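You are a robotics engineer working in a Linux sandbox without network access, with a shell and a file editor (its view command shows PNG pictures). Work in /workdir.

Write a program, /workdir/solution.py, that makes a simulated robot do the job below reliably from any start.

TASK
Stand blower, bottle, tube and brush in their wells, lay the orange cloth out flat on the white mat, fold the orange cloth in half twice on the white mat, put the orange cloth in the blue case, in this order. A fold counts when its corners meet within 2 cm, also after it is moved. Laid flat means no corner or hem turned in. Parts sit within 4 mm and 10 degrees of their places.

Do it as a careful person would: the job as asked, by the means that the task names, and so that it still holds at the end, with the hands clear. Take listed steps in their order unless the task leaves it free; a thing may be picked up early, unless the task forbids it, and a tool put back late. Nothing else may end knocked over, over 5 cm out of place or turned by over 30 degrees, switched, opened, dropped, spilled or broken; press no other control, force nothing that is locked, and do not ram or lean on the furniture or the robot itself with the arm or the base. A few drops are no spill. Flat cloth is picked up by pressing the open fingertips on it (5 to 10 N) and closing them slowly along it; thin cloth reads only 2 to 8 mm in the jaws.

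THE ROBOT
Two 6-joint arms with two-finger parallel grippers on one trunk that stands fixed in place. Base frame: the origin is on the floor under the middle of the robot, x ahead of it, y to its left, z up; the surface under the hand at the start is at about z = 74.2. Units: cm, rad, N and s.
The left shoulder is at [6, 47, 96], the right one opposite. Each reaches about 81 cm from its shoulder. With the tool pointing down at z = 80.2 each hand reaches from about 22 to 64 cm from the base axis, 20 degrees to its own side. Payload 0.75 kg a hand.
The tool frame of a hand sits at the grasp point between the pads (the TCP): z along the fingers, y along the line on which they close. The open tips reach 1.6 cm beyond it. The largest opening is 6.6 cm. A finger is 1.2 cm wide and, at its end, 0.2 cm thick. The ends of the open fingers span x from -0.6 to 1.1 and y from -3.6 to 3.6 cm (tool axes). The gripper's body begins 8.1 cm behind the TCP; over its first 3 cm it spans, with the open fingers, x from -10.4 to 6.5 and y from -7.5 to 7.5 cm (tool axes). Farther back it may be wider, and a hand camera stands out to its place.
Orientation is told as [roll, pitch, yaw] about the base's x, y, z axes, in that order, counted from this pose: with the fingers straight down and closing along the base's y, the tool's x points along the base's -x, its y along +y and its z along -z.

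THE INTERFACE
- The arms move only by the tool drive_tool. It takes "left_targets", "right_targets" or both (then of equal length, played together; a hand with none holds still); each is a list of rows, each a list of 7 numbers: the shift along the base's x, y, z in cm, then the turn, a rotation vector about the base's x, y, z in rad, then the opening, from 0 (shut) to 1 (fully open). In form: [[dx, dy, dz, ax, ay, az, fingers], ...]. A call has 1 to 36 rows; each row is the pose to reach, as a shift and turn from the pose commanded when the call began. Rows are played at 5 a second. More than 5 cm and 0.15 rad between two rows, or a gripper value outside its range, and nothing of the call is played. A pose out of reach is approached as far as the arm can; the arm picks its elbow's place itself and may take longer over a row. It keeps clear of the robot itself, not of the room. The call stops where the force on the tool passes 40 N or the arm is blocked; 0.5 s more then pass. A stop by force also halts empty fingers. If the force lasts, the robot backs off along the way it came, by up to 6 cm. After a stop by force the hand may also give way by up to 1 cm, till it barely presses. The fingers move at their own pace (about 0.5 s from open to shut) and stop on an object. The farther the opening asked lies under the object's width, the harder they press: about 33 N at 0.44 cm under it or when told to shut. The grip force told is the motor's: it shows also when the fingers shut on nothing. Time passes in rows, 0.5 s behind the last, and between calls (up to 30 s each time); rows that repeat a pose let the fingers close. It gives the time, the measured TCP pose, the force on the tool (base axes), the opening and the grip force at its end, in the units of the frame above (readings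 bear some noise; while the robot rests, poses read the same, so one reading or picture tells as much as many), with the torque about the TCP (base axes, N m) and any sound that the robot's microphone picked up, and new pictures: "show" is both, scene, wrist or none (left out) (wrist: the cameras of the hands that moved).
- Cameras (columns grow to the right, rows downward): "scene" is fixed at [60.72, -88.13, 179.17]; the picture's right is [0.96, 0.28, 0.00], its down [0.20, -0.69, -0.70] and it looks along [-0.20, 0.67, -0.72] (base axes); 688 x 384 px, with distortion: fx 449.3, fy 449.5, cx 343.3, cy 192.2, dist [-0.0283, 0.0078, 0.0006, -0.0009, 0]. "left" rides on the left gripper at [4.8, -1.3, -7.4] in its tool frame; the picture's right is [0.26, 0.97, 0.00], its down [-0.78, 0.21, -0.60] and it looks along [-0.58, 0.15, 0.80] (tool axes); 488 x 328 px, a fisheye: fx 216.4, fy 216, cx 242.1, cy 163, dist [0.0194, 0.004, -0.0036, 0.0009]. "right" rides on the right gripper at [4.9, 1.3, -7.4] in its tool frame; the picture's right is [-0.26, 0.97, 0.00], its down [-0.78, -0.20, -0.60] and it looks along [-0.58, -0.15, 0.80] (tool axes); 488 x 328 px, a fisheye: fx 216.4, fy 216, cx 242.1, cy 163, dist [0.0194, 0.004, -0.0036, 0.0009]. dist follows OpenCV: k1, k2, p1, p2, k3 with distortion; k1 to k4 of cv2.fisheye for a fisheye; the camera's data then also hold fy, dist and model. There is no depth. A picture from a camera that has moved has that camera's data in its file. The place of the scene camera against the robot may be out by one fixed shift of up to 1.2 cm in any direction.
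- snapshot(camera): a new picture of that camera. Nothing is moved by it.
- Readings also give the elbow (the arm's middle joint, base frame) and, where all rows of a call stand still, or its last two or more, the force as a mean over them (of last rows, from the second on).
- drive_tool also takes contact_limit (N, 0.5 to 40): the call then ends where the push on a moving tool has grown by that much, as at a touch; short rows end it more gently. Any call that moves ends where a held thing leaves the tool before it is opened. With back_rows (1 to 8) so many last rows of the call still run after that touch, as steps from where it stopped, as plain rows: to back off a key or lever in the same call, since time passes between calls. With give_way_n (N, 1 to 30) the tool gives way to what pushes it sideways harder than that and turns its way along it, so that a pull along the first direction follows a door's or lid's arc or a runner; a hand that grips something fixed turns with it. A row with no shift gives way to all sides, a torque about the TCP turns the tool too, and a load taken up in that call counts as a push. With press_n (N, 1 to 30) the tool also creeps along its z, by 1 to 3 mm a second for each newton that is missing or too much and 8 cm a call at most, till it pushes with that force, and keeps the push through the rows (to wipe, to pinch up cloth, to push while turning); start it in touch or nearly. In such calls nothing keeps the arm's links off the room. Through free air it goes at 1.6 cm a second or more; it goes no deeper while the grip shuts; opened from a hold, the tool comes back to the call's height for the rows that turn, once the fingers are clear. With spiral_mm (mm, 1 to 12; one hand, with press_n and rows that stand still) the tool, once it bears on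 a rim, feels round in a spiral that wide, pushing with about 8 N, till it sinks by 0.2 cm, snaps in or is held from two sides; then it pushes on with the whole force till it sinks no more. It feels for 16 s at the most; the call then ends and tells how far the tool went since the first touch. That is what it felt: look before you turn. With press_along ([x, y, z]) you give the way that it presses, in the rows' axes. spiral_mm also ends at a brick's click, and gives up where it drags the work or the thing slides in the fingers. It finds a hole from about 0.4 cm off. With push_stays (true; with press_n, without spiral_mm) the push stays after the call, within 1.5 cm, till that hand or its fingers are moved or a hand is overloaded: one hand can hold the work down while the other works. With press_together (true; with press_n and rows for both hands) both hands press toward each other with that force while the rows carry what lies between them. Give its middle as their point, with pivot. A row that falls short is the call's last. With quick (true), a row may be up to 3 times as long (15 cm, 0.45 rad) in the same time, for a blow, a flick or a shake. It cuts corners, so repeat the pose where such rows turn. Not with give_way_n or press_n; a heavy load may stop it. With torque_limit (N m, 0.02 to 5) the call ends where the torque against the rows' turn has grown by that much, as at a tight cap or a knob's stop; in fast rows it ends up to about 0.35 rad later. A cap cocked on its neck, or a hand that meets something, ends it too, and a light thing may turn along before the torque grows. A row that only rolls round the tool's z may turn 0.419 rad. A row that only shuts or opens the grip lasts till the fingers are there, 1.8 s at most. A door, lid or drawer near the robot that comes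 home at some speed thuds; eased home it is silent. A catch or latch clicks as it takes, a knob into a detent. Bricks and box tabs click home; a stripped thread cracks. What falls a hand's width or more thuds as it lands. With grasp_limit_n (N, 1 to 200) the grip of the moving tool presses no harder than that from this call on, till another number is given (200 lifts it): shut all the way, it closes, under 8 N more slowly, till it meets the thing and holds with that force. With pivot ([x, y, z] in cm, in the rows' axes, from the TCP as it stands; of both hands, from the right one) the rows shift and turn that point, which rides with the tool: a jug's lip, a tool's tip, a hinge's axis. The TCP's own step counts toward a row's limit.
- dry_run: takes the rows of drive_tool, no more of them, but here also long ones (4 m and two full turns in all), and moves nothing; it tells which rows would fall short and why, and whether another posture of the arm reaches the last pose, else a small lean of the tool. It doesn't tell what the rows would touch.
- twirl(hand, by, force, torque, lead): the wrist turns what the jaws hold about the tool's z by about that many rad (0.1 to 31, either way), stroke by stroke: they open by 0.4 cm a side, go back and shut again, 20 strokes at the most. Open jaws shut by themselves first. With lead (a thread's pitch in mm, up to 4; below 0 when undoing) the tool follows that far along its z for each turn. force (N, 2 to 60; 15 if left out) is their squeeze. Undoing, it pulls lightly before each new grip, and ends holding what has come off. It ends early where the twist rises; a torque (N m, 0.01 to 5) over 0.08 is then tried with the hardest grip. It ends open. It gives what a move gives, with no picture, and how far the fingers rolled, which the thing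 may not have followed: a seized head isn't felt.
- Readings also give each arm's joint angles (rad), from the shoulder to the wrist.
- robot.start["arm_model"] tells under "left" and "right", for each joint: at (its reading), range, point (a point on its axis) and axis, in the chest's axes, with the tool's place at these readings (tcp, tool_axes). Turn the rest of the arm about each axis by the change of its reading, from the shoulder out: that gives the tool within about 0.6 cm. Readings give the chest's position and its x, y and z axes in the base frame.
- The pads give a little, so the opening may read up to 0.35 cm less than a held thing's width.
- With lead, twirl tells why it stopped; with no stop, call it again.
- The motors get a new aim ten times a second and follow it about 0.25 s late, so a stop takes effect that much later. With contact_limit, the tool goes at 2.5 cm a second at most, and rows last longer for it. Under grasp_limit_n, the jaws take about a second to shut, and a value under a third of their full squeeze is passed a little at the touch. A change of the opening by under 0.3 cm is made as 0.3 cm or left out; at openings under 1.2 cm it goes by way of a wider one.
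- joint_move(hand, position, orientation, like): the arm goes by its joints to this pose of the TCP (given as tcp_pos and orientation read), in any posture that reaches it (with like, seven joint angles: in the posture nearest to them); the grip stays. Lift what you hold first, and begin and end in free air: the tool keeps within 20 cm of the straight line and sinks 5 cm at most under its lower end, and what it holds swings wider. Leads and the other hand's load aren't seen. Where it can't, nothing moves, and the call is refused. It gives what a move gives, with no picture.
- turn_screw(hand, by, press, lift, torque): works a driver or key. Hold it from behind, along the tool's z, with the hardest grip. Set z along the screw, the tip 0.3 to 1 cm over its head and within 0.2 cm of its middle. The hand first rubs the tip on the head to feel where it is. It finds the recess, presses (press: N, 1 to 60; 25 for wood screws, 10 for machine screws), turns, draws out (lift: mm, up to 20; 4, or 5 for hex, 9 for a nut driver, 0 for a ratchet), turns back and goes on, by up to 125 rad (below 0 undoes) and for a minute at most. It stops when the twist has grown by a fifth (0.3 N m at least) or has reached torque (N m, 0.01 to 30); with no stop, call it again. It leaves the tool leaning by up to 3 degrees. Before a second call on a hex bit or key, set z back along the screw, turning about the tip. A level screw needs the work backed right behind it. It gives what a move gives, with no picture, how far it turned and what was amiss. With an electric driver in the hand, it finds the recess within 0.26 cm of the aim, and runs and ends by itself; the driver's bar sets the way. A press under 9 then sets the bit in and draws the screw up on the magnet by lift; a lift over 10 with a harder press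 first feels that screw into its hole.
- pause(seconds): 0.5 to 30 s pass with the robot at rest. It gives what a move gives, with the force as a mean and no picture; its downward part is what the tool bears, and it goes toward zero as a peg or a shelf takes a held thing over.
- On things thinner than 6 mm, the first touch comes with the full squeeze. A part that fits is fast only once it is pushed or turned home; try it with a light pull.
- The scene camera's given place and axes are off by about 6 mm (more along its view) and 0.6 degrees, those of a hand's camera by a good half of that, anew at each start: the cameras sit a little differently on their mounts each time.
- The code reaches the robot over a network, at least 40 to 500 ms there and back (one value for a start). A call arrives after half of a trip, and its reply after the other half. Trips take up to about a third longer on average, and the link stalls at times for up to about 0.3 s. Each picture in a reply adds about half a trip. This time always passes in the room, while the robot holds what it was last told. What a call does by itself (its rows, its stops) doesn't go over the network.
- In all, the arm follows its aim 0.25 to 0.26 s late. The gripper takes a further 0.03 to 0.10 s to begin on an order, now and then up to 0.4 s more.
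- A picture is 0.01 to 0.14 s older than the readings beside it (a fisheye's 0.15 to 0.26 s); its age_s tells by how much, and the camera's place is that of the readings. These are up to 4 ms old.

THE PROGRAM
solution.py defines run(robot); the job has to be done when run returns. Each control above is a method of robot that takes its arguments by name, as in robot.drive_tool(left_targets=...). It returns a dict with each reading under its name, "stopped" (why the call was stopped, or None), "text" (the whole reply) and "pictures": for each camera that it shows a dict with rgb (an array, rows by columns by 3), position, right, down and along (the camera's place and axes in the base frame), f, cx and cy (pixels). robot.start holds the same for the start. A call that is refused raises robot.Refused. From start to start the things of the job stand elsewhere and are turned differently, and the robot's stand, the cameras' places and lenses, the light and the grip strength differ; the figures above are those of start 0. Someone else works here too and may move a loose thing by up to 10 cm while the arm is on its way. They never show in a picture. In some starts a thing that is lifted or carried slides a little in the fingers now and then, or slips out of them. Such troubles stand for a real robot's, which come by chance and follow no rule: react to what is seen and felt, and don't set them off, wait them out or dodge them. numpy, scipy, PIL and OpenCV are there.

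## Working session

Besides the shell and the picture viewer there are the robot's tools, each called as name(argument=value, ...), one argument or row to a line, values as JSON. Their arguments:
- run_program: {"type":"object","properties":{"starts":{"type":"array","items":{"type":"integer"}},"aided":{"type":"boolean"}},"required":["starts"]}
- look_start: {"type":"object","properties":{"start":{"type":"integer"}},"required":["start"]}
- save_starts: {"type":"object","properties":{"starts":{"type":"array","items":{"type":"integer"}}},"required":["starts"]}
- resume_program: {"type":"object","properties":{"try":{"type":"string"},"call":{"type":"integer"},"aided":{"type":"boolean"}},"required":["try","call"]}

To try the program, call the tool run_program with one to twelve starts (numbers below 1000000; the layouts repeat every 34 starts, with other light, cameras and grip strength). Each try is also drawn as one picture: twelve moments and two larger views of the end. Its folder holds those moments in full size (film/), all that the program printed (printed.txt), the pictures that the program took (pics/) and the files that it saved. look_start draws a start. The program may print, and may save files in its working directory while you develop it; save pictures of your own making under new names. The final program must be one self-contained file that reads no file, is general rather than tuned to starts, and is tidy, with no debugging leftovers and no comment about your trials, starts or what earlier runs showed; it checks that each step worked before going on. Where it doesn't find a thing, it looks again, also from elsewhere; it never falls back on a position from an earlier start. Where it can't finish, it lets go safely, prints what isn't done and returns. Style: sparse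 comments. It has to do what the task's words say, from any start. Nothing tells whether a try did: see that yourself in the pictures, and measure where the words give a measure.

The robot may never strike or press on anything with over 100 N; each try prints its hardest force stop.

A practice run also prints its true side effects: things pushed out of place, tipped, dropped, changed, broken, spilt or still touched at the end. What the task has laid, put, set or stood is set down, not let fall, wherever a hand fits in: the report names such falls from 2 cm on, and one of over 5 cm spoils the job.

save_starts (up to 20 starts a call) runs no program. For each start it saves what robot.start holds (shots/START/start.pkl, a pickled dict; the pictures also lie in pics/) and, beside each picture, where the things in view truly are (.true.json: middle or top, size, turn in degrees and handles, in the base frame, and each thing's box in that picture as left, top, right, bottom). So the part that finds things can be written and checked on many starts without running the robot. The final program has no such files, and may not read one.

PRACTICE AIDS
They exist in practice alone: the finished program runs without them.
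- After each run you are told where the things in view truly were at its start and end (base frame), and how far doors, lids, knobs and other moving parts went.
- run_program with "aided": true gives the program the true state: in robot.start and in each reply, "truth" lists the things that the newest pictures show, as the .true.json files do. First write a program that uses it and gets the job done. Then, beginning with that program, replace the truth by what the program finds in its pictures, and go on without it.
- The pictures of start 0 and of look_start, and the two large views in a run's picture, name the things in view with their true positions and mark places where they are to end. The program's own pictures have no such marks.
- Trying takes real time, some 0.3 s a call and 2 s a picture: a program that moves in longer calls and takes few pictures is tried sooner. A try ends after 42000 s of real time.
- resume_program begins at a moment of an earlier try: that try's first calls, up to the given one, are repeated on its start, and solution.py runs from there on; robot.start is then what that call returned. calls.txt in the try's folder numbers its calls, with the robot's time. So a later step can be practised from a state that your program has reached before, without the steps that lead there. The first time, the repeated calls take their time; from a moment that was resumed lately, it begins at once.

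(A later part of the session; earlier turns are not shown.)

```bash
cd /workdir && cat src/d_items.py
```

```text
# ---------------------------------------------------------------- handling the items

PAD = np.array([0.26, 0.0, 0.6])
HAND_CORNERS = np.array([*itertools.product((-10.4, 6.5), (-7.5, 7.5), (-8.1, -12, -16, -20)), (7.5, 0, -6.5)])


class Lost(Trouble):
    """A thing is no longer where it was seen or held."""


def hand_gap(pose, opening, balls):
    """How near the hand comes to balls given as rows of (x, y, z, radius)."""
    x, y, z = ((balls[:, :3] - pose[0]) @ pose[1]).T
    back, out = TIP[2] - z, np.abs(y) - opening / 2
    finger = np.max([np.abs(x - 0.26) - 0.5 - 0.3 * np.clip(back, 0, 6), -out, 0.9 * (out - 0.3 - 0.45 * np.maximum(back, 0)), -back], 0)
    body = np.max([x - 6.5, -10.4 - x, np.abs(y) - 7.5, z + 8.1], 0)
    camera = norm(np.c_[x - 5.2, y / 1.5, z + 8.5]) - 3
    return np.min(np.min([finger, body, camera], 0) - balls[:, 3], initial=9.0)


class ItemHands(Cell):
    """Finds the items, brings them over to the right hand by way of the mat and stands them in their wells."""

    def __init__(self, robot):
        super().__init__(robot)
        self.items, self.packed = kit(), []
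        self.case = None
        self.heap = np.zeros((0, 4))
        self.held = self.holder = None
        self.askew = False

    # -- looking

    def take_turn(self, arm):
        other = self.left if arm is self.right else self.right
        if norm(other.pose[0] - self.home(other)[0]) > 3:
            self.park(other)

    def rise(self, arm, z=89.0):
        if (height := z - arm.pose[0][2]) > 0.5:
            self.go(arm, arm.raised(arm.pose, height))

    def viewpoint(self, arm, target, height, swing=0.0, back=0.25, dip=0.42):
        """A pose from which the target shows well clear of the fingers, or None."""
        yaw = bearing(target - arm.shoulder) + swing
        for back in np.arange(back, 1.6, 0.1):
            R = attitude(yaw, max(np.arctan(back) - dip, -0.15))
            pose = at_height(target - back * height * heading(yaw), TABLE_Z + height) - R @ arm.mount[0], R
            if arm.reaches(pose) and self.room(pose) > 1:
                return pose
        return None

    def look_at(self, arm, target, height=27.0, swing=0.0):
        pose = self.viewpoint(arm, target, height, swing)
        if pose is None:
            return None
        self.take_turn(arm)
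        self.rise(arm)
        self.go(arm, pose, grip=1.0, step=3.5, rest=2)
        return self.look(arm)

    def lookouts(self, last=None):
        """Pictures of the place where a thing was last, then of the whole table."""
        places = [] if last is None else [(last, 27, 0.5), (last, 27, -0.5)]
        places += [(self.mat.point(x, y), 36, swing) for x, y, swing in (
            (12, 34, 0), (8, 24, 0.6), (12, 44, -0.6), (-10, 40, 0), (0, 0, 0), (0, -30, 0), (15, -15, 0.5), (-12, -48, 0))]
        for target, height, swing in places:
            view = self.look_at(min(self.arms, key=lambda arm: norm(target - arm.shoulder) + 14 * arm.side), target, height, swing)
            if view:
                yield view

    def note_heap(self, view):
        grid = Grid(self.mat.point(0, 30), (24, 30), 1.0)
        cloth = ndimage.binary_opening(likeness(grid.draw(view, view.colours(), TABLE_Z + 2))[..., ORANGE] > 0.5, np.ones((4, 4)))
        if cloth.sum() > 60:
            xy = grid.xy[::2, ::2][cloth[::2, ::2]]
            self.heap = np.c_[at_height(xy, TABLE_Z + 2), np.ones(len(xy))]

    def ground(self, item, point):
        """The height of what the item rests on at this point."""
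        if self.case.gap(point) > 0:
            return self.mat.ground(point)
        on_foam = self.case.local(point)[0] > Case.HALF and norm((point - self.case.well(item))[:2]) > 1.2
        return Case.FOAM if on_foam else Case.FLOOR

    def find(self, item, views, fallen=False):
        return item.find(views, self.mat, self.ground, fallen or not item.upright)

    def locate(self, item, fallen=False):
        """Finds the item, and on the way the others that stand about."""
        views = []
        for view in self.lookouts(item.foot):
            views = views[-1:] + [view]
            self.note_heap(view)
            found = [other for other in self.items if other not in self.packed and self.find(other, views, fallen and other is item)]
            log("locate", item.name, [(o.name, o.foot, o.axis[2].round(1), round(o.share, 2)) for o in found])  #D
            if item in found and len(views) == 2:
                return
            fallen = fallen or (item.foot is not None and len(views) == 2)
        if fallen:
            raise Trouble(f"the {item.name} is nowhere to be seen")
        self.locate(item, True)

    def see_case(self, view):
        """Keeps the case's place if the picture shows it well enough."""
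        free = [item.name for item in self.items if item not in self.packed]
        fits = [self.case.matched(view, free or list(Case.WELLS))] if self.case else [(0.0, None)]
        if fits[0][0] < 0.6 and (guess := Case.guess(view, self.mat)):
            fits.append(guess.matched(view, free or list(Case.WELLS)))
        share, case = max(fits, key=lambda fit: fit[0])
        log("  case", case and case.place, round(share, 2))  #D
        if share < (0.6 if free else 0.4):
            return False
        self.place_case(case)
        return True

    def place_case(self, case):
        self.case = case
        for item in self.packed:
            item.foot = case.well(item)

    def locate_case(self):
        for height, swing in ((24, 0), (34, 0.6), (34, -0.6)):
            rough = self.case if self.case and not swing else Case.guess(self.scene(), self.mat)
            target = rough.point(Case.END - 3, 0, 0) if rough else self.mat.point(5, -30)
            view = self.look_at(self.right, target, height, swing)
            if view and self.see_case(view):
                return
        raise Trouble("the case's wells are not to be seen")

    # -- planning

    def room(self, pose, shape=HAND_CORNERS):
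        """How far the hand's body keeps from the table, the case, the walls and the robot's stand."""
        corners = pose[0] + shape @ pose[1].T
        x, y = self.mat.local(corners).T
        below = np.where(self.case.gap(corners) < 5, Case.RIM - 1.5, TABLE_Z) if self.case else Case.RIM
        stand = np.maximum(corners[:, 0] - STAND_X, corners[:, 2] - STAND_Z)
        return min(FAR_WALL - x.max(), SIDE_WALL - y.max(), np.min(corners[:, 2] - below), stand.min())

    def obstacles(self, but=None):
        return np.vstack([self.heap] + [item.spheres() for item in self.items if item is not but and item.foot is not None])

    @staticmethod
    def opening_for(item):
        return min(FULL_OPEN, item.width + 2.2)

    @staticmethod
    def grasp_pose(item, foot, yaw, tilt):
        R = attitude(yaw, tilt)
        return foot + item.hold * UP - R @ PAD, R

    @staticmethod
    def stand_off(item, pose):
        p, R = pose
        return p + (item.top - item.hold + 3) * UP - (3 + 5 * norm(R[:2, 2])) * np.cross(R[:, 1], UP), R

    def clearance(self, pose, above, opening, balls):
        gaps = [hand_gap((pose[0] + s * (above[0] - pose[0]), pose[1]), opening, balls) for s in (0, 0.3, 0.6, 1)]
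        return min(*gaps, self.room(pose) - 1)

    def approach(self, arm, item, foot, tilts, opening, margin=0.0):
        """The clearest (yaw, tilt) at which the hand can hold the item standing at foot, or None."""
        balls, radial, options = self.obstacles(item), bearing(foot - arm.shoulder), []
        for swing, tilt in itertools.product(np.linspace(-1.5, 1.5, 21), tilts):
            pose = self.grasp_pose(item, foot, radial + swing, tilt)
            if arm.reach(pose) < EASY_REACH + 0.8 - margin:
                above = self.stand_off(item, pose)
                gap = self.clearance(pose, above, opening, balls)
                if gap > 0.5 + 0.2 * margin:
                    cost = 2 * abs(tilt) + 0.2 * abs(swing) + 1.5 * max(0, 1.8 - gap) + 0.2 * max(0, arm.reach(pose) - 55)
                    options.append((cost, radial + swing, tilt, pose, above))
        for _, yaw, tilt, pose, above in sorted(options, key=lambda option: option[0]):
            if arm.reaches(pose, above):
                return yaw, tilt
        return None

    def mat_places(self, item, cost):
        """Places on the mat, the least crowded and costly first."""
        balls = self.obstacles(item)

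        def crowding(foot):
            return max(0, 15 - np.min(norm((balls[:, :3] - foot)[:, :2]), initial=15)) + max(0, 8 - self.case.gap(foot))

        places = [self.mat.point(x, y) for x in np.arange(-16.5, 17, 1.5) for y in np.arange(-16.5, 17, 1.5)]
        return sorted(places, key=lambda foot: crowding(foot) + cost(foot))

    def free_place(self, arm, item, tilt, start, aside=False):
        """A place on the mat with the hand's yaw there: out of the way, or where the right hand can take the item."""
        def cost(foot):
            own = arm.reach(self.grasp_pose(item, foot, bearing(foot - arm.shoulder), tilt))
            right = 0 if aside else norm((foot - self.right.shoulder)[:2])
            return max(0, own - 55) + max(0, right - 53) + 0.2 * norm(foot - self.mat.point(-6, 14 if aside else -4))

        for foot in self.mat_places(item, cost)[:400:2]:
            way = self.approach(arm, item, foot, [tilt], self.opening_for(item), 1.0)
            if way and arm.passes(start, self.grasp_pose(item, foot + 3 * UP, *way)):
                return foot, way[0]
        raise Trouble(f"there is no room on the mat for the {item.name}")

    def way_to_well(self, item):
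        """How the right hand takes the item so that it can also stand it in its well, or None."""
        for margin, tilt in itertools.product((1.5, 0.5), np.arange(0, 0.75, 0.1)):
            way = self.approach(self.right, item, item.foot, [tilt], self.opening_for(item))
            if way and self.approach(self.right, item, self.case.well(item), [tilt], item.width + 0.9, margin):
                return way
        return None

    # -- holding

    def close_on(self, arm, item):
        width = 2 * item.radius(item.hold)
        self.fingers({arm: min(1.0, (width + 0.5) / FULL_OPEN)})
        self.fingers({arm: 0.0}, rows=1, grasp_limit_n=item.squeeze)
        self.fingers({arm: 0.0}, rows=1)
        p, R = arm.pose
        foot, axis = (item.foot - p) @ R, item.axis @ R
        self.held, self.holder = (foot * [1, 0, 1], unit(axis * [1, 0, 1])), (arm, item)
        log("  closed", arm.opening, self.reading[arm.name + "_grasp_force"], foot, axis)  #D
        self.check_grip(arm, item)

    def check_grip(self, arm, item):
        if arm.opening < item.radius(item.hold):
            p, R = arm.pose
            item.foot = at_height(p + R @ self.held[0], TABLE_Z)
            raise Lost(f"the {item.name} is not in the hand")

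    def inspect(self, arm, item):
        """Sees whether the item has slid or swung in the fingers; gives the picture."""
        self.check_grip(arm, item)
        view = self.look(arm)
        p, R = view.tool
        foot, axis, zero = p + R @ self.held[0], R @ self.held[1], np.zeros(3)
        slide, side = np.r_[axis, zero], np.r_[0.04 * R[:, 1], zero]
        swing = [np.r_[0.15 * np.cross(axis, R[:, 1]), zero], np.r_[zero, 0.08 * R[:, 1]]]
        squash = np.eye(3) - np.outer(R[:, 1], R[:, 1]) * np.clip(1 - (view.opening + 0.36) / item.width, 0, 0.3)
        fits = [item.match([view], foot, axis, np.array(freedom), reaches, squash) for freedom, reaches in (
            ([0.1 * slide, side], (3, 1.5)), ([0.8 * slide, side], (16, 8, 3, 1.5)), ([0.8 * slide, side, *swing], (16, 8, 3, 1.5)))]
        best = np.argmax([fit[0][0] - handicap for fit, handicap in zip(fits, (0, 0.1, 0.2))])
        log("  held", view.opening, np.array([f[0][0] for f in fits]), best, (fits[2][1] - foot) @ R, (fits[2][2] - axis) @ R, tr(self, item, foot))  #D
        if best and fits[best][0][0] > 0.35:
            self.held = (fits[best][1] - p) @ R, fits[best][2] @ R
        self.askew = fits[best][0][0] <= 0.35 and not item.is_marked(view, foot, axis)
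        if self.askew: log("  ASKEW")  #D
        return view

    def pick(self, arm, item, pose_for, above):
        """Takes the item at the pose that pose_for gives for it, coming from above."""
        self.take_turn(arm)
        self.rise(arm)
        self.go(arm, (at_height(above[0], max(above[0][2], 89)), above[1]), above, grip=1.0, step=3, rest=2)
        view, foot, axis = self.look(arm), item.foot, item.axis
        if not self.find(item, [view]) or norm(item.foot - foot) + 3 * norm(item.axis - axis) > 1.2:
            raise Lost(f"the {item.name} is not where it was")
        log("  before", item.foot - foot, round(item.share, 2), tr(self, item, item.foot))  #D
        p, R = pose_for(item)
        self.fingers({arm: self.opening_for(item) / FULL_OPEN}, rows=1)
        if self.go(arm, (p + 3 * UP, R), (p + 1.2 * UP, R), step=1.5, contact_limit=14):
            raise Lost(f"something is in the way to the {item.name}")
        shares, foot, _ = item.match([self.look(arm)], item.foot, item.axis, 0.3 * np.eye(6)[:2])
        log("  around", foot - item.foot, shares, tr(self, item, foot), arm.pose[0] - p)  #D
        if shares[0] < 0.15:
            raise Lost(f"the {item.name} is not between the fingers")
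        item.foot = foot
        self.lower(arm, pose_for(item), (0.7, 0.3, 0))
        self.close_on(arm, item)

    def pick_standing(self, arm, item, yaw, tilt):
        def pose_for(item):
            return self.grasp_pose(item, item.foot, yaw, tilt)

        self.pick(arm, item, pose_for, self.stand_off(item, pose_for(item)))

    def holding_pose(self, foot, yaw):
        """The pose at which the held item stands upright with its foot there."""
        in_hand, axis = self.held
        R = attitude(yaw, np.arctan2(-axis[0], -axis[2]))
        return foot - R @ in_hand, R

    def foot_in(self, pose):
        return pose[0] + pose[1] @ self.held[0]

    def carry(self, arm, item, goal, lowest):
        """Takes the item to above a pose, its foot at lowest or as much higher as what is in the way needs."""
        balls, best = self.obstacles(item), (-np.inf, None)
        for z, inward in itertools.product(np.arange(lowest, TABLE_Z + 15, 1.5), (0, 7, 14)):
            first, last = ((p + (z - self.foot_in((p, R))[2]) * UP, R) for p, R in (arm.pose, goal))
            p, R = arm.sweep(first, last, [0.5])[0]
            via = p - inward * heading(bearing(p - arm.shoulder)), R
            poses = arm.sweep(first, via, np.linspace(0.16, 1, 11)) + arm.sweep(via, last, np.linspace(0, 0.84, 11))
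            feet = np.array([self.foot_in(pose) for pose in poses])
            beside = norm(feet[:, None, :2] - balls[:, :2]) - (item.width / 2 if item.upright else item.top)
            gap = min(np.min(np.maximum(beside, z - balls[:, 2]) - balls[:, 3], initial=9),
                      z - np.where(self.case.gap(feet) < item.width, Case.RIM, MAT_Z).max(),
                      0.3 + min(hand_gap(pose, arm.opening, balls) for pose in poses))
            if gap > best[0] and all(arm.inverse(*pose) is not None for pose in [first, last] + poses[::3]):
                best = gap, (first, via, last)
                if gap > 1.5:
                    break
        if best[0] < 0.3:
            raise OutOfReach(f"there is no way to carry the {item.name}")
        log("  carry at", z, inward, best[0], self.foot_in(goal))  #D
        self.go(arm, best[1][0], step=1.5)
        self.inspect(arm, item)
        self.go(arm, *best[1][1:], step=2, rest=2)

    def let_go(self, arm, item, opening):
        self.fingers({arm: min(1.0, (arm.opening + 0.7) / FULL_OPEN)}, rows=1)
        self.fingers({arm: min(1.0, opening / FULL_OPEN)}, rows=1, grasp_limit_n=200)
        self.held, (p, R) = None, arm.pose
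        self.go(arm, (p + 2.5 * UP, R), self.stand_off(item, (p, R)), step=1.5)

    def set_down(self, arm, item, foot, yaw):
        self.carry(arm, item, self.holding_pose(foot, yaw), MAT_Z + 2)
        self.inspect(arm, item)
        self.lower(arm, self.holding_pose(foot, yaw), (1.1, 0.6))
        self.go(arm, self.holding_pose(foot - 0.2 * UP, yaw), step=0.3, contact_limit=9)
        log("  set", self.foot_in(arm.pose) - foot, arm.force, tr(self, item, foot))  #D
        item.foot, item.axis = at_height(self.foot_in(arm.pose), MAT_Z), UP
        self.let_go(arm, item, self.opening_for(item))

    def put_back(self, arm, item):
        tilt = np.arctan2(-self.held[1][0], -self.held[1][2])
        self.set_down(arm, item, *self.free_place(arm, item, tilt, arm.pose))

    # -- the wells

    def press_home(self, item, yaw):
        """Lowers the held item into its well, but never the fingertips, which could not open there."""
        arm, rim = self.right, self.case.well(item) + Case.DEPTH * UP

        def depth():
            return rim[2] - self.foot_in(arm.pose)[2]

        def sink(goal, step, force):
            p, R = self.holding_pose(rim, yaw)
            spare = (p + R @ TIP - rim)[2] - 0.5 * abs(R[2, 0]) - 0.35
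            return self.go(arm, (p - min(goal, spare) * UP, R), step=step, contact_limit=force)

        self.lower(arm, self.holding_pose(rim, yaw), (2.0, 1.2))
        self.inspect(arm, item)
        self.lower(arm, self.holding_pose(rim, yaw), (0.7, 0.35))
        log("  over", self.foot_in(arm.pose) - rim, tr(self, item, self.foot_in(arm.pose)), arm.force)  #D
        sink(1.1, 0.3, 9)
        log("  in", self.foot_in(arm.pose) - rim, arm.force)  #D
        if depth() < 0.6:
            self.call("drive_tool", right_targets=[[0.0] * 7] * 3, press_n=6, press_along=[0, 0, -1], spiral_mm=4)
            log("  spiral", self.reading["stopped"], self.foot_in(arm.pose) - rim, arm.force, self.reading["t"])  #D
        self.inspect(arm, item)
        if 0.6 < depth() < Case.DEPTH - 0.25 and not self.askew:
            sink(Case.DEPTH + 0.1, 0.5, 10)
            self.inspect(arm, item)
        log("  home", self.foot_in(arm.pose) - self.case.well(item), arm.force, tr(self, item, self.case.well(item)))  #D
        return depth() > Case.DEPTH - 0.9 and not self.askew

    def insert(self, item):
        """Stands the held item in its well; gives whether it went in."""
        arm = self.right
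        for _ in range(6):
            well = self.case.well(item)
            way = self.approach(arm, item, well, [np.arctan2(-self.held[1][0], -self.held[1][2])], item.width + 0.9)
            if not way:
                break
            yaw = way[0]
            self.carry(arm, item, self.holding_pose(well + heading(yaw), yaw), Case.RIM + 3)
            if not self.see_case(self.inspect(arm, item)):
                self.go(arm, (arm.pose[0] + 8 * UP, arm.pose[1]), rest=2)
                self.see_case(self.inspect(arm, item))
            elif norm(self.case.well(item) - well) < 1.0 and not self.askew and self.press_home(item, yaw):
                item.foot, item.axis = self.case.well(item), UP
                self.let_go(arm, item, item.width + 0.9)
                return True
            if self.askew:
                break
        self.put_back(arm, item)
        return False

    def in_well(self, item):
        self.fingers({self.right: 1.0}, rows=1)
        view, well = self.look(self.right), self.case.well(item)
        shares, foot, _ = item.match([view], well, UP, 0.5 * np.eye(6)[:2])
        log("  in well", shares, foot - well, tr(self, item, well))  #D
        return shares[0] > 0.25 and norm(foot - well) < 0.6

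    # -- fallen items

    def lying_pose(self, item, foot, axis, R):
        p = foot + item.hold * axis - R @ PAD
        lowest = (p + R @ TIP)[2] - 0.5 * abs(R[2, 0])
        return p + max(0, self.ground(item, p) + 0.15 - lowest) * UP, R

    def lying_grasp(self, arm, item, foot, axis, attitudes):
        """The first of these attitudes at which the hand can take the item lying there, or None."""
        balls = np.vstack([self.obstacles(item), self.case.spheres()])
        for R in attitudes:
            pose = self.lying_pose(item, foot, axis, R)
            above = pose[0] + 9 * UP, R
            if self.clearance(pose, above, item.width + 1.5, balls) > 0.2 and arm.reaches(pose, above):
                return R
        return None

    def pick_lying(self, arm, item, R):
        def pose_for(item):
            return self.lying_pose(item, item.foot, item.axis, R)

        self.pick(arm, item, pose_for, (pose_for(item)[0] + 9 * UP, R))

    def stand_up(self, item):
        """A hand that leans over the item's top swings it upright; where none can, the item is first laid better."""
        def over_the_top(axis):
            return [attitude(bearing(axis), lean) for lean in (-0.72, -0.62, -0.52)]

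        arms = sorted(self.arms, key=lambda arm: norm(item.foot - arm.shoulder))
        for arm in arms:
            R = self.lying_grasp(arm, item, item.foot, item.axis, over_the_top(item.axis))
            if R is not None:
                self.pick_lying(arm, item, R)
                return self.put_back(arm, item)
        leans = sorted(itertools.product(np.arange(-0.4, 0.66, 0.1), (0, 0.3, -0.3, 0.6, -0.6), (0, np.pi)),
                       key=lambda option: abs(option[0]) + 2 * abs(option[1]))
        for arm in arms:
            R = self.lying_grasp(arm, item, item.foot, item.axis, [attitude(bearing(item.axis) + skew + flip, lean) for lean, skew, flip in leans])
            if R is not None:
                return self.lay_better(arm, item, R, over_the_top)
        raise Trouble(f"the fallen {item.name} is out of reach")

    def lay_better(self, arm, item, R, attitudes_for):
        along = np.cross(R[:, 1], UP) * np.sign(np.cross(R[:, 1], UP) @ item.axis)
        start = item.foot + item.hold * item.axis + 4 * UP, R
        for middle in self.mat_places(item, lambda place: 0.3 * norm(place - self.mat.point(-10, 7 * arm.side)))[:60]:
            for swing in (0, 0.5, -0.5, 1.0, -1.0, 1.4, -1.4, 1.9, -1.9):
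                axis = heading(bearing(middle - arm.shoulder) + swing)
                foot = middle + item.width / 2 * UP - item.hold * axis
                goal = self.lying_pose(item, foot, axis, rot(UP * (bearing(axis) - bearing(along))) @ R)
                if (self.lying_grasp(arm, item, foot, axis, attitudes_for(axis)) is not None
                        and self.lying_grasp(arm, item, foot, axis, [goal[1]]) is not None and arm.passes(start, goal)):
                    self.pick_lying(arm, item, R)
                    self.carry(arm, item, goal, MAT_Z + item.width / 2 + 2)
                    self.lower(arm, goal, (1.0, 0.4, -0.1), contact_limit=10)
                    item.foot, item.axis = foot, axis
                    return self.let_go(arm, item, self.opening_for(item))
        raise Trouble(f"there is no room on the mat for the fallen {item.name}")

    # -- the whole way of an item

    def fetch(self, item):
        """The left hand brings the item to the mat, or else sets aside what hems it in; gives whether it was the item."""
        others = [other for other in self.items if other not in self.packed and other.foot is not None and other.upright]
        for thing in sorted(others, key=lambda other: norm(other.foot - item.foot)):
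            way = self.approach(self.left, thing, thing.foot, np.arange(0, 1.05, 0.1), self.opening_for(thing), 0.8)
            if way:
                start = self.grasp_pose(thing, thing.foot + 3 * UP, *way)
                foot, yaw = self.free_place(self.left, thing, way[1], start, thing is not item)
                log(thing.name, "left", way, foot, yaw)  #D
                self.pick_standing(self.left, thing, *way)
                self.set_down(self.left, thing, foot, yaw)
                return thing is item
        raise Trouble(f"the {item.name} is out of reach")

    def rid_hand(self):
        """Sets a held item down on the mat, or else on whatever lies under it."""
        arm, item = self.holder
        try:
            self.put_back(arm, item)
        except Trouble:
            if self.held and arm.opening > item.radius(item.hold):
                p, R = arm.pose
                self.go(arm, (p + (TABLE_Z - self.foot_in((p, R))[2]) * UP, R), step=0.6, contact_limit=9)
                item.foot = self.foot_in(arm.pose)
            self.let_go(arm, item, FULL_OPEN)

    def pack(self, item):
        seen = False
        for _ in range(14):
            try:
                if not seen:
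                    self.locate(item)
                seen = False
                if not item.upright:
                    self.stand_up(item)
                elif norm(item.foot - self.case.well(item)) < 1.2:
                    return self.packed.append(item)
                elif way := self.way_to_well(item):
                    log(item.name, "way", way, self.reading["t"])  #D
                    self.pick_standing(self.right, item, *way)
                    if self.insert(item) and self.in_well(item):
                        return self.packed.append(item)
                    self.locate_case()
                else:
                    seen = self.fetch(item)
            except Lost as lost:
                log("LOST", lost, self.reading["t"])  #D
                self.held = None
                self.fingers({arm: max(arm.grip, 0.5) for arm in self.arms}, grasp_limit_n=200)
            except OutOfReach:
                log("UNREACHED", traceback.format_exc()[-400:])  #D
                if self.held:
                    self.rid_hand()
                self.park(*self.arms)
        raise Trouble(f"the {item.name} is not in its well")
```

```bash
cd /workdir && sed -n 220,300p dev.py | cut -c1-260; cat t30.py; ls runs | tail -30
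```

```text
            u=v.project(c.mat.point(0,0,8)).astype(int); x0=int(np.clip(u[0]-122,0,688-244)); y0=int(np.clip(u[1]-82,0,384-164))
            im=cv2.resize(im[y0:y0+164,x0:x0+244],None,fx=2,fy=2,interpolation=cv2.INTER_CUBIC)
        im=im.copy(); cv2.putText(im,f'{len(NOTES)} {tag}',(5,20),0,.6,(255,255,0),2); SNAPS.append(im)
    sheet(SNAPS,"sheet.png",5,.65)
def HOOK(*a): pass
def zoom(c,tag,p,half=60):
    v=c.scene(); u=v.project(p).astype(int); im=cv2.copyMakeBorder(v.rgb,half,half,half,half,0)[u[1]:u[1]+2*half,u[0]:u[0]+2*half]
    im=cv2.resize(im,(328,328),interpolation=cv2.INTER_CUBIC); cv2.putText(im,f'{len(NOTES)} {tag}',(5,20),0,.6,(255,255,0),2); SNAPS.append(im); sheet(SNAPS,"sheet.png",5,.65)
STEP=2.0
def lay_exp(robot,variants,far=1,name='029_start3'):
    e=Exp(robot,f'/workdir/runs/{name}/packed')
    def body(c):
        global STEP
        c.cloth_at=c.mat.point(-2,0)
        for far,kind,how,STEP in variants:
            o=c.see_cloth()
            a,b=[max(o.vertices,key=lambda v:(v.point-o.centre)@[far,s,0]) for s in (1,-1)]
            cg=c.corner_grips
            if kind=='side': c.corner_grips=lambda arm,o,v,t:cg(arm,o,v,np.array([-far,0,0.]))
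            plan=c.lay_plan(o,a,b); c.__dict__.pop('corner_grips',0)
            log('lay',far,kind,how,[g.rank for g in plan[0].values()])
            try: c.lay(*plan,True,how)
            except Lost as ex: log('LOST',ex); c.drop_safely()
        c.see_cloth()
    record(e.c,robot,body)
INSET=(2,3)
def pairs(c):
    if not truth(c,'cloth'): return None
    o=np.array(truth(c,'cloth')['own_corners']); return np.array([norm(o[i]-o[j]) for i,j in ((0,1),(1,2),(2,3),(3,0),(0,2),(1,3))])
def seen(c,h=37):
    o=c.see_cloth(h); log('   sides',o.sides(),*o.dents(),'pairs',pairs(c),ct(c)); return o
def trial(c,arm,point,closing,w,press,rows=6,drift=np.zeros(3),squeeze=200,lift=3,tag='',lean=np.zeros(3),undo=True):
    g=Grip(point,closing,w,drift,lean); assert c.can_take(arm,g)
    c.touch_down({arm:g},press); o0=np.array(truth(c,'cloth')['own_corners']); z=arm.tip[2]; f=arm.force[2]; t0=c.reading['t']
    sh=np.r_[np.linspace(0,1,rows+1)[1:],1]
    st=c.bear_down({arm:[(s*g.drift,(1-s)*arm.grip) for s in sh]},press,grasp_limit_n=squeeze); a=arm.opening
    if a>.3: c.bear_down({arm:[(np.zeros(3),0.)]*4},press)
    b=arm.opening; o1=np.array(truth(c,'cloth')['own_corners']); t1=c.reading['t']
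    c.go(arm,(arm.pose[0]+lift*UP,arm.pose[1]),step=1)
    log('TRIAL',tag,'w',w,'F',press,'rows',rows,'z',z,'f',f,'open',a,b,arm.opening,st,'dt',t1-t0,'moved',(o1-o0)@heading(closing))
    snap(c,f'{tag} F{press} w{w} o{arm.opening}',arm)
    if undo:
        c.go(arm,(arm.pose[0]-(lift-.6)*UP,arm.pose[1]),step=1); c.unpinch({arm:g})
    return g
def close(c,arm,p,tag,swings=(0,),h=13):
    for sw in swings:
        pose=c.viewpoint(arm,p,h,sw,.45,.3)
        if pose is None: continue
        c.rise(arm,82); c.go(arm,pose,grip=1.0,step=3,rest=2); v=c.look(arm); u=v.project(p).astype(int)
        im=cv2.copyMakeBorder(v.rgb,100,100,100,100,0)[u[1]:u[1]+200,u[0]:u[0]+200]; im=cv2.resize(im,(488,488),interpolation=cv2.INTER_CUBIC)
        cv2.putText(im,tag,(5,20),0,.6,(0,0,255),2); SNAPS.append(im); sheet(SNAPS,"sheet.png",5,.65)
def stroke(c,lines,press=2,closing=None,w=0.0,rate=.6):
    grips={}
    for a,(p,q) in lines.items():
        for flip in (0,np.pi):
            g=Grip(p,bearing(q-p)+flip,w)
            if abs(c.twist(a,p,g.closing))<1.9 and c.can_take(a,g): grips[a]=g; break
    log('stroke gap',len(grips)==2 and hands_gap(*[g.pose for g in grips.values()]))
    c.touch_down(grips,press); n=int(max(norm(q-p) for p,q in lines.values())/rate)
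    st=c.bear_down({a:[((q-p)*s,a.grip) for s in np.r_[np.linspace(0,1,n+1)[1:],1]] for a,(p,q) in lines.items()},press)
    log(' stroked',st,[(a.tip-lines[a][1],a.force) for a in lines],ct(c))
    c.move({a:[(a.pose[0]+6*UP,a.pose[1])] for a in lines},step=1.5)
def corners_log(c,tag):
    log(tag,ct(c),'pairs',pairs(c),[a.opening for a in c.arms])
def cc(c):
    t=truth(c,'cloth'); return np.array(t['own_corners'])+getattr(c,'off',0)
def eye(c,arm,p,yaw,dist=9,h=3.5,lean=.75):
    R=attitude(yaw,lean); tip=at_height(p-dist*heading(yaw),MAT_Z+h); pose=(tip-R@TIP,R)
    c.go(arm,(pose[0]+8*UP,R),pose,grip=1.0,step=3)
def edge_trial(c,arm,edge,inward,f,slope,press=5,gap=1.0,lift=7,flip=False,lean=np.zeros(3),squeeze=200):
    w=f+gap; s=-1 if flip else 1
    g=Grip(edge+(f-w/2)*inward,bearing(s*inward),w,w/2*inward,lean,s*slope); assert c.can_take(arm,g)
    o0=cc(c); c.pinch({arm:g},press,squeeze,0.0); o1=cc(c); a=arm.opening; snap(c,f'f{f} s{slope}',arm)
    c.trace({arm:[(arm.tip+lift*UP+.3*lift*inward,g.closing)]},step=1.2,leans={arm:lean}); o2=cc(c)
    log('EDGE',arm.name,'f',f,'slope',slope,'F',press,'open',a,arm.opening,c.reading[arm.name+'_grasp_force'],'\n   z',o2[:,2]-MAT_Z,'moved',(o1-o0)@inward,'from tip',norm(o2-arm.tip),pairs(c)); snap(c,'up',arm)
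    c.trace({arm:[(g.point+g.drift+.6*UP,g.closing)]},step=1.2,leans={arm:lean})
    c.release({arm:-(f+1)*inward},{arm:lean}); corners_log(c,'  back')
def prows(c,arm,poses,grips,press=None):
    # rows as relative tool poses from the present one
    p0,R0=arm.pose
    rows=[[*map(float,p-p0),*map(float,rotvec(R@R0.T)),float(g)] for (p,R),g in zip(poses,grips)]
import lib
from lib import *
for n in ('tell','near','wide','held_log','rel','snap'): setattr(lib,n,lambda *a,**k:None)
lib.log=lambda *a:None
class Fake(Outline):
    def __init__(s,m,yaw,a,b):
        s.centre=np.r_[m,MAT_Z]; s.Q=s.centre+np.array([[-a,-b,0],[a,-b,0],[a,b,0],[-a,b,0]])/2@rot(UP*yaw).T
    def quad(s): return s.Q
    corners=quad
    def is_folded(s,n): return s.sides().max()<20
    def depth(s,P): return np.min([cross(unit(b-a),P-a) for a,b in zip(s.Q,np.roll(s.Q,-1,0))],0)
    def moved_in(s,v): return False
def stand(p):
    B=p[0]+HAND_BALLS[:,:3]@p[1].T; return (np.hypot(np.maximum(B[:,0]-STAND_X,0),np.maximum(B[:,2]-STAND_Z,0))-HAND_BALLS[:,3]).min()
def mock(mx,my):
    c=restore(Job,None,'runs/116_start87/packed'); d=np.r_[mx,my,0]-at_height(c.mat.centre,0.)
    c.mat.centre=c.mat.centre+d; c.case=Case(*(c.case.place+[*d[:2],0,0])); c.stats={}; B=c.obstacles()+[*d,0]; c.obstacles=lambda *a:B
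    def setq(a,q):
        j=np.array(c.reading[a.name+'_joint angles']); j[JOINTS]=q; c.reading[a.name+'_joint angles']=j
    def follow(paths,grips=None,rest=1,**k):
        who=[f.name for f in traceback.extract_stack()[-6:-1] if f.name not in('move','go','trace','draw','<module>')][-1]
        for i in range(len(next(iter(paths.values())))):
            for a,p in paths.items():
                q0=a.q; q=a.rows([p[i]],[0])[1]; setq(a,q)
                st=dict(miss=-norm(a.pose[0]-p[i][0]),jump=-np.abs(q-q0).max(),q4=q[4],stand=stand(a.pose),items=hand_gap(a.pose,3,c.obstacles()),reach=EASY_REACH-a.reach(a.pose),roll=3.14-abs(q[5]))
                for n,v in st.items(): c.stats[n]=min(c.stats.get(n,(99,)),(round(float(v),2),a.name[0]+'.'+who))
            c.stats['arms']=min(c.stats.get('arms',(99,)),(round(float(arms_gap({a:a.pose for a in c.arms})),1),who))
    c.follow=follow; c.call=lambda *a,**k:{'stopped':None}; c.look=lambda a:None; c.land=lambda *a:None; c.scene=lambda:None
    def bear(rows,*a,**k): follow({a:[(a.pose[0]+s,a.pose[1]) for s,_ in r] for a,r in rows.items()})
    c.bear_down=bear; c.corner_near=lambda a,p,*x:p
    c.reading['left_opening']=c.reading['right_opening']=.5
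    return c
Case.guess=staticmethod(lambda *a:None)
if __name__=='__main__':
  for mx,my in ((38.5,6),(38.5,11),(43.5,6),(48.5,1)):
    c=mock(mx,my); print('MAT',mx,my,c.case.centre)
    def do(f,o):
        c.park(*c.arms); c.cloth_views(o.centre,32)
        c.stats={}; c.outline=o; c.cloth_at=o.centre
        try: f(o); print('  ',f.__name__,c.cloth_at[:2].round(1),*[f'{k}={v[0]}({v[1]})' for k,v in c.stats.items() if v[0]<dict(miss=-.1,jump=-.3,q4=.2,stand=2,items=3,reach=-.5,roll=.25,arms=1)[k]])
        except Trouble as e: print('  ',f.__name__,'FAIL',e,[f.name for f in traceback.extract_tb(e.__traceback__)])
    do(c.turn,Fake(c.mat.point(c.hem_line()+7.3,3.2)[:2],0,14.6,29.6))
    do(c.slide,Fake(c.cloth_at[:2],0,29.6,14.6))
    m=c.cloth_at[:2]
    for d,yaw in (((1.5,0),.13),((-1.5,0),-.12),((0,1.5),.13),((0,1.5),-.12),((0,-1.5),-.12),((0,0),0)): do(c.second_fold,Fake(m+d,yaw,29.6,14.6))
    o=Fake(c.cloth_at[:2],0,14.6,14.6)
    if norm(c.off_place(o))>1.2: do(c.slide,o)
    for m,yaw in ((c.cloth_at[:2],0),((43,4),.15),((47.5,4.2),-.15),((48.7,3),.15)): do(c.stow,Fake(m,yaw,14.6,14.6))
234_start87
235_start87
236_start87
237_start87
238_start87
239_start87
240_start87
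241_start120
242_start103
243_start103
244_start103
245_start103
246_start121
246_start122
246_start123
246_start124
246_start125
246_start126
246_start127
246_start128
246_start129
246_start130
246_start131
246_start154
247_start120
248_start103
249_start120
250_start120
251_start123
252_start123
```

```bash
cd /workdir && sed -i 's/c.hem_line()+7.3/max(STAND_X+26.5-mx,-2.5)/' t30.py && ./build.sh full.py && time python3 t30.py; tail -32 runs/246_start128/log.txt | cut -c1-220; tail -32 runs/246_start154/log.txt | cut -c1-220
```

```text
MAT 38.5 6 [ 32.   -27.47   0.  ]
   turn [41.  3.]
   slide [47.5  2. ]
   second_fold [44.6  4.8] stand=1.78(r.second_fold) items=1.22(r.take_end) arms=0.2(take_end)
   second_fold [45.5  2.8] jump=-0.51(l.second_fold) stand=0.42(l.take_end) items=2.87(r.carry) arms=0.1(take_end)
   second_fold [45.1  5.3] stand=1.56(l.shut_from_above) items=2.61(r.take_end) arms=0.1(take_end)
   second_fold [46.   4.3] jump=-0.61(l.second_fold) stand=1.82(l.take_end) arms=0.1(take_end)
   second_fold [46.   2.3] jump=-0.45(l.second_fold) stand=1.82(l.take_end) items=2.47(r.carry) arms=0.1(take_end)
   second_fold [46.1  3.7] jump=-0.33(l.second_fold) stand=1.62(l.take_end) arms=0.1(take_end)
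   stow [ 32.  -27.5]
   stow [ 32.  -27.5]
   stow [ 32.  -27.5] miss=-0.76(r.take_spine)
   stow [ 32.  -27.5]
MAT 38.5 11 [ 32.   -22.47   0.  ]
   turn [41.  7.]
   slide [47.5  4. ]
   second_fold [43.6  5.8] stand=1.49(r.second_fold) items=-0.04(r.bear) arms=0.2(take_end)
   second_fold [45.5  7.8] jump=-0.62(l.second_fold) stand=0.42(l.take_end) items=1.14(r.shed) arms=0.1(take_end)
   second_fold [43.1  7.3] stand=1.44(r.second_fold) items=1.25(r.bear) arms=0.2(take_end)
   second_fold [45.   8.3] jump=-0.77(l.second_fold) q4=0.17(l.second_fold) stand=1.82(l.take_end) items=1.66(r.shed) arms=0.2(take_end)
   second_fold [45.   7.3] jump=-0.55(l.second_fold) stand=1.82(l.take_end) items=1.36(r.shed) arms=0.1(take_end)
   second_fold [44.1  7.7] jump=-0.38(l.second_fold) stand=1.57(r.second_fold) items=1.82(r.shed) arms=0.1(take_end)
   slide [44.1  3. ] items=2.48(l.bear)
   stow [ 32.  -22.5]
   stow [ 32.  -22.5]
   stow [ 32.  -22.5] miss=-0.76(r.take_spine)
   stow [ 32.  -22.5]
MAT 43.5 6 [ 37.   -27.47   0.  ]
   turn [41.  3.]
   slide [48.5  2. ]
   second_fold [45.6  4.8] arms=0.2(take_end)
   second_fold [45.5  2.8] jump=-0.52(l.second_fold) stand=1.35(l.take_end) items=2.76(r.shed) arms=0.1(take_end)
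   second_fold [46.1  4.3] arms=0.2(take_end)
   second_fold [47.   4.3] jump=-0.61(l.second_fold) arms=0.1(take_end)
   second_fold [47.   3.3] jump=-0.45(l.second_fold) items=2.83(r.shed) arms=0.1(take_end)
   second_fold [46.1  3.7] jump=-0.33(l.second_fold) arms=0.1(take_end)
   stow [ 37.  -27.5]
   stow [ 37.  -27.5]
   stow [ 37.  -27.5] miss=-0.76(r.take_spine)
   stow [ 37.  -27.5]
MAT 48.5 1 [ 42.   -32.47   0.  ]
   turn [41.  3.]
   slide [48.5  2. ]
   second_fold [47.6  2.8] arms=0.2(take_end)
   second_fold [45.5  2.8] jump=-0.52(l.second_fold) stand=1.35(l.take_end) arms=0.1(take_end)
   second_fold [46.1  4.3] arms=0.2(take_end)
   second_fold [47.   4.3] jump=-0.61(l.second_fold) arms=0.1(take_end)
   second_fold [47.   1.3] jump=-0.45(l.second_fold) arms=0.1(take_end)
   second_fold [47.1  3.7] jump=-0.33(l.second_fold) arms=0.1(take_end)
   stow [ 42.  -32.5] roll=0.21(r.lift_off)
   stow [ 42.  -32.5] roll=0.21(r.lift_off)
   stow [ 42.  -32.5] miss=-0.76(r.take_spine) roll=0.21(r.lift_off)
   stow [ 42.  -32.5] roll=0.21(r.lift_off)
locate blower [('blower', ([64.37, 45.35, 74.  ]), (1.0), (1.98)), ('bottle', ([54.67, 36.12, 74.  ]), (1.0), (1.43)), ('tube', ([51.45, 46.86, 74.  ]), (1.0), (0.89)), ('brush', ([51.3 , 26.17, 74.  ]), (1.0), (1.7))]
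blower left ((0.12199858832790464), (0.30000000000000004)) [37.89 -4.92 74.2 ] -1.02
  before [-0.16  0.02  0.  ] 0.85 T[ 0.07 -0.09  0.  ] 0
  around [ 0.03 -0.    0.  ] [0.55] T[ 0.04 -0.09  0.  ] 0 [ 0.06 -0.04  1.32]
  closed 3.39 5.9 [ 1.32 -0.02  4.08] [-0.29  0.   -0.96]
  carry at 77.7 0 1.63 [37.89 -4.92 74.2 ]
STOP 52 stopped in row 4 (left hand): the held thing left the tool; the commanded pose is now the measured one
LOST the blower is not in the hand 77.9
locate blower [('tube', ([51.43, 46.87, 74.  ]), (1.0), (0.92))]
locate blower [('bottle', ([54.65, 36.17, 74.  ]), (1.0), (1.05)), ('tube', ([51.43, 46.87, 74.  ]), (1.0), (1.62)), ('brush', ([51.29, 26.29, 74.  ]), (1.0), (0.89))]
locate blower [('blower', ([64.65, 44.96, 76.52]), (-0.2), (1.89)), ('bottle', ([54.64, 36.14, 74.  ]), (1.0), (1.37)), ('tube', ([51.43, 46.87, 74.  ]), (1.0), (1.58)), ('brush', ([51.27, 26.23, 74.  ]), (1.0), (1.74))]
  before [-0.3   0.    0.25] 0.67 T[ 5.54  0.11 -6.47] 98
  around [0.11 0.06 0.  ] [0.29] T[ 5.43  0.05 -6.47] 98 [-0.06 -0.01  1.17]
  closed 3.33 5.9 [ 3.1  -0.18 -1.64] [-0.81  0.    0.58]
  carry at 87.43 0 2.9 [30.18 10.13 77.04]
  held 3.22 [0.25 0.27 0.61] 2 [ 0.05 -0.08  0.21] [-0.  0. -0.] T[ 5.43  0.09 -6.51] 97
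locate blower [('blower', ([30.43,  9.87, 76.63]), (-0.2), (0.97)), ('tube', ([51.35, 46.65, 74.  ]), (1.0), (0.92))]
locate blower [('blower', ([30.39,  9.75, 76.83]), (-0.2), (1.97)), ('bottle', ([54.55, 35.99, 74.  ]), (1.0), (0.88)), ('tube', ([51.33, 46.65, 74.  ]), (1.0), (1.92)), ('brush', ([51.07, 25.97, 74.  ]), (1.0), (0.88))]
  before [0.15 0.11 0.13] 0.92 T[ 4.75 -2.18 -6.46] 98
  around [-0.05  0.01  0.  ] [0.7] T[ 4.79 -2.19 -6.46] 98 [-0.13  0.14  1.18]
  closed 3.25 6.2 [ 3.83 -0.17  1.55] [-0.94 -0.02 -0.34]
FAILED ~~~~^^^^^^
  File "solution.py", line 1405, in stand_up
    return self.put_back(arm, item)
           ~~~~~~~~~~~~~^^^^^^^^^^^
  File "solution.py", line 1311, in put_back
    self.set_down(arm, item, *self.free_place(arm, item, tilt, arm.pose))
                              ~~~~~~~~~~~~~~~^^^^^^^^^^^^^^^^^^^^^^^^^^^
  File "solution.py", line 1186, in free_place
    raise Trouble(f"there is no room on the mat for the {item.name}")
<run_path>.Trouble: there is no room on the mat for the blower

blower left ((-0.38687955873007185), (0.0)) [29.46  0.53 74.2 ] -1.1
  before [ 0.05 -0.01  0.  ] 0.93 T[-0.06 -0.03  0.  ] 0
  around [-0.    0.02  0.  ] [0.71] T[-0.06 -0.05  0.  ] 0 [-0.03  0.02  1.36]
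  closed 3.61 5.3 [ 0.41 -0.15  4.28] [-0.01  0.01 -1.  ]
  carry at 76.2 0 2.0 [29.46  0.53 74.2 ]
  held 3.61 [0.56 0.56 0.58] 0 [-0.04  0.03 -0.01] [ 0.01  0.   -0.  ] T[-0.03  0.    0.01] 1
  held 3.61 [0.57 0.58 0.6 ] 0 [-0.05  0.04 -0.01] [ 0.01 -0.   -0.  ] T[-0.05  0.01 -0.  ] 1
  set [ 0.   -0.09  0.08] [-0.3 -0.3  1.3] T[ 0.   0.1 -0. ] 1
blower way ((1.1115909313383265), (0.0)) 104.9
  before [-0.    0.13  0.  ] 0.92 T[ 0.   -0.14 -0.  ] 0
  around [-0.06 -0.05  0.  ] [0.64] T[ 0.06 -0.09 -0.  ] 0 [-0.03  0.15  1.41]
  closed 3.59 5.1 [0.31 0.   4.13] [-0. -0. -1.]
  carry at 80.0 0 3.0 [ 47.34 -13.86  74.42]
STOP 72 stopped in row 5 (right hand): the held thing left the tool; the commanded pose is now the measured one
LOST the blower is not in the hand 132.2
locate blower [('bottle', ([55.15, 37.09, 74.  ]), (1.0), (0.83)), ('tube', ([45.39, 47.15, 74.  ]), (1.0), (0.97)), ('brush', ([37.56, 35.8 , 74.  ]), (1.0), (0.87))]
locate blower [('bottle', ([55.15, 37.14, 74.  ]), (1.0), (1.68)), ('tube', ([45.39, 47.15, 74.  ]), (1.0), (0.97)), ('brush', ([37.56, 35.8 , 74.  ]), (1.0), (0.87))]
locate blower [('blower', ([29.31,  0.3 , 76.9 ]), (-0.2), (0.99)), ('bottle', ([55.04, 36.99, 74.  ]), (1.0), (0.96)), ('tube', ([45.29, 46.8 , 74.  ]), (1.0), (0.53)), ('brush', ([37.57, 35.73, 74.  ]), (1.0), (0.86))]
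  before [ 0.02 -0.16 -0.33] 0.93 T[ 1.82  5.09 -6.08] 98
  around [-0.    0.01  0.  ] [0.71] T[ 1.82  5.08 -6.08] 98 [0.02 0.05 1.13]
  closed 3.38 6.6 [3.51 0.16 2.56] [-0.85  0.   -0.53]
FAILED ~~~~^^^^^^
  File "solution.py", line 1405, in stand_up
    return self.put_back(arm, item)
           ~~~~~~~~~~~~~^^^^^^^^^^^
  File "solution.py", line 1311, in put_back
    self.set_down(arm, item, *self.free_place(arm, item, tilt, arm.pose))
                              ~~~~~~~~~~~~~~~^^^^^^^^^^^^^^^^^^^^^^^^^^^
  File "solution.py", line 1186, in free_place
    raise Trouble(f"there is no room on the mat for the {item.name}")
<run_path>.Trouble: there is no room on the mat for the blower

real	0m24.391s
user	0m24.420s
sys	0m0.075s
```

```bash
cd /workdir && grep -n "def \|^class \|^[A-Z_]* =" src/a_core.py | head -120; grep -n "def kit" -A22 src/c_things.py
```

```text
12:MAT_HALF = 19.5
15:UP = np.array([0.0, 0.0, 1.0])
16:TOOL_DOWN = np.diag([-1.0, 1.0, -1.0])
17:JOINTS = [0, 1, 3, 4, 5, 6]
18:FULL_OPEN = 6.6
20:TIP = np.array([0.26, 0.0, 1.6])
23:class Trouble(Exception):
27:class OutOfReach(Trouble):
33:def rot(vector):
37:def rotvec(matrix):
41:def orthonormal(matrix):
46:def norm(v):
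50:def unit(v):
55:def at_height(xy, z):
60:def heading(angle):
64:def bearing(v):
68:def cross(a, b):
72:def wrap(angle, period=2 * np.pi):
76:def attitude(yaw, tilt=0.0, roll=0.0):
81:def sample(image, uv):
88:def peak(profile, score=None):
102:PALETTE = np.array([[(32, 32, 32)] * 3, [(130, 130, 130)] * 3, [(82, 116, 95), (82, 116, 95), (40, 58, 46)],
108:def tint(rgb):
113:def likeness(rgb):
121:class View:
124:    def __init__(self, picture):
135:    def placed(self, p, R):
140:    def project(self, points):
155:    def rays(self, uv):
171:    def on_plane(self, uv, z):
175:    def colours(self, blur=0.7):
181:    def across(self, points, tangents, reach):
189:    def edges(self, points, outward, colours, reach):
204:def greenness(rgb):
208:class Grid:
211:    def __init__(self, centre, half, step):
218:    def draw(self, view, image, z):
221:    def cell(self, xy):
227:class Mat:
228:    def __init__(self, centre, yaw):
236:    def point(self, x, y, z=0.0):
239:    def local(self, points):
242:    def ground(self, points):
245:    def on_table(self, points, margin=0.0):
250:    def find(cls, views):
273:    def edges_in(self, view, reach):
285:    def white_in(self, view):
292:def finger_outline():
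308:class Arm:
315:    def __init__(self, rig, name):
339:    def q(self):
343:    def opening(self):
347:    def pose(self):
351:    def tip(self):
356:    def closing(self):
360:    def slope(self):
364:    def force(self):
367:    def forward(self, q, errors=None):
381:    def nominal(self, q):
384:    def inverse(self, p, R, q=None, slack=False):
402:    def leaning(self, tip, closing, leans):
414:    def hand(self, tip, closing, lean=np.zeros(3)):
419:    def radial_hand(self, tip):
422:    def level_hand(self, tip, closing, lean=np.zeros(3)):
429:    def on_lower_finger(self, point, yaw, pitch, opening, roll=0.0):
434:    def on_rear_finger(self, point, closing, lean, opening, way):
442:    def reach(self, pose):
447:    def raised(self, pose, height):
452:    def reaches(self, *poses):
456:    def camera(self, p, R, errors=None):
460:    def view(self, reading):
476:    def corrected(self, view, errors=None):
484:    def fit(self, scale):
485:        def misses(e):
503:    def calibrate(self, views, mat):
529:    def lead(self, q, play):
535:    def sweep(self, start, end, shares):
549:    def passes(self, start, end):
552:    def rows(self, poses, grips, pace=1):
570:class Rig:
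573:    def __init__(self, robot):
581:    def call(self, tool, **arguments):
589:    def look(self, arm):
592:    def scene(self, reply=None):
597:    def follow(self, paths, grips=None, rest=1, **options):
621:    def move(self, routes, grips=None, step=2.5, rest=1, **options):
623:        def rows_for(arm, leg):
636:    def trace(self, routes, grips=None, step=2.0, rest=1, leans=None, **options):
656:    def go(self, arm, *poses, grip=None, **options):
659:    def lower(self, arm, pose, heights, **options):
666:    def fingers(self, grips, rows=2, **options):
217:def kit():
218-    return [
219-        Item("blower", [(ORANGE, [(6.6, 0.8), (7.1, 0.8), (7.6, 0.42), (10.8, 0.2)]),
220-                        (BLACK, [(0, 1.85), (0.5, 2.08), (1.4, 2.22), (2.5, 2.23), (3.5, 2.17), (4.5, 2.0), (5.3, 1.72), (6, 1.32), (6.6, 0.8)])], 3.7, 8),
221-        Item("bottle", [(TEAL, [(3, 1.75), (5.8, 1.75)]), (WHITE, [(0, 1.62), (0.15, 1.75), (3, 1.75)]),
222-                        (WHITE, [(5.8, 1.75), (6.9, 1.75), (7.4, 1.4), (7.8, 0.96)]), (TEAL, [(7.8, 0.96), (8.95, 0.96)]),
223-                        (WHITE, [(8.95, 0.73), (10.2, 0.73)])], 5.4, 15),
224-        Item("tube", [(YELLOW, [(0, 1.1), (0.15, 1.24), (7.2, 1.25)]), (WHITE, [(7.2, 1.3), (8.35, 1.3)])], 5.4, 12),
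225-        Item("brush", [(RED, [(0, 0.77), (5.9, 0.77)]), (WHITE, [(5.9, 0.68), (7.1, 0.65)]),
226-                       (BLACK, [(7.1, 0.6), (9.2, 0.82)])], 4.9, 20),
227-    ]
```

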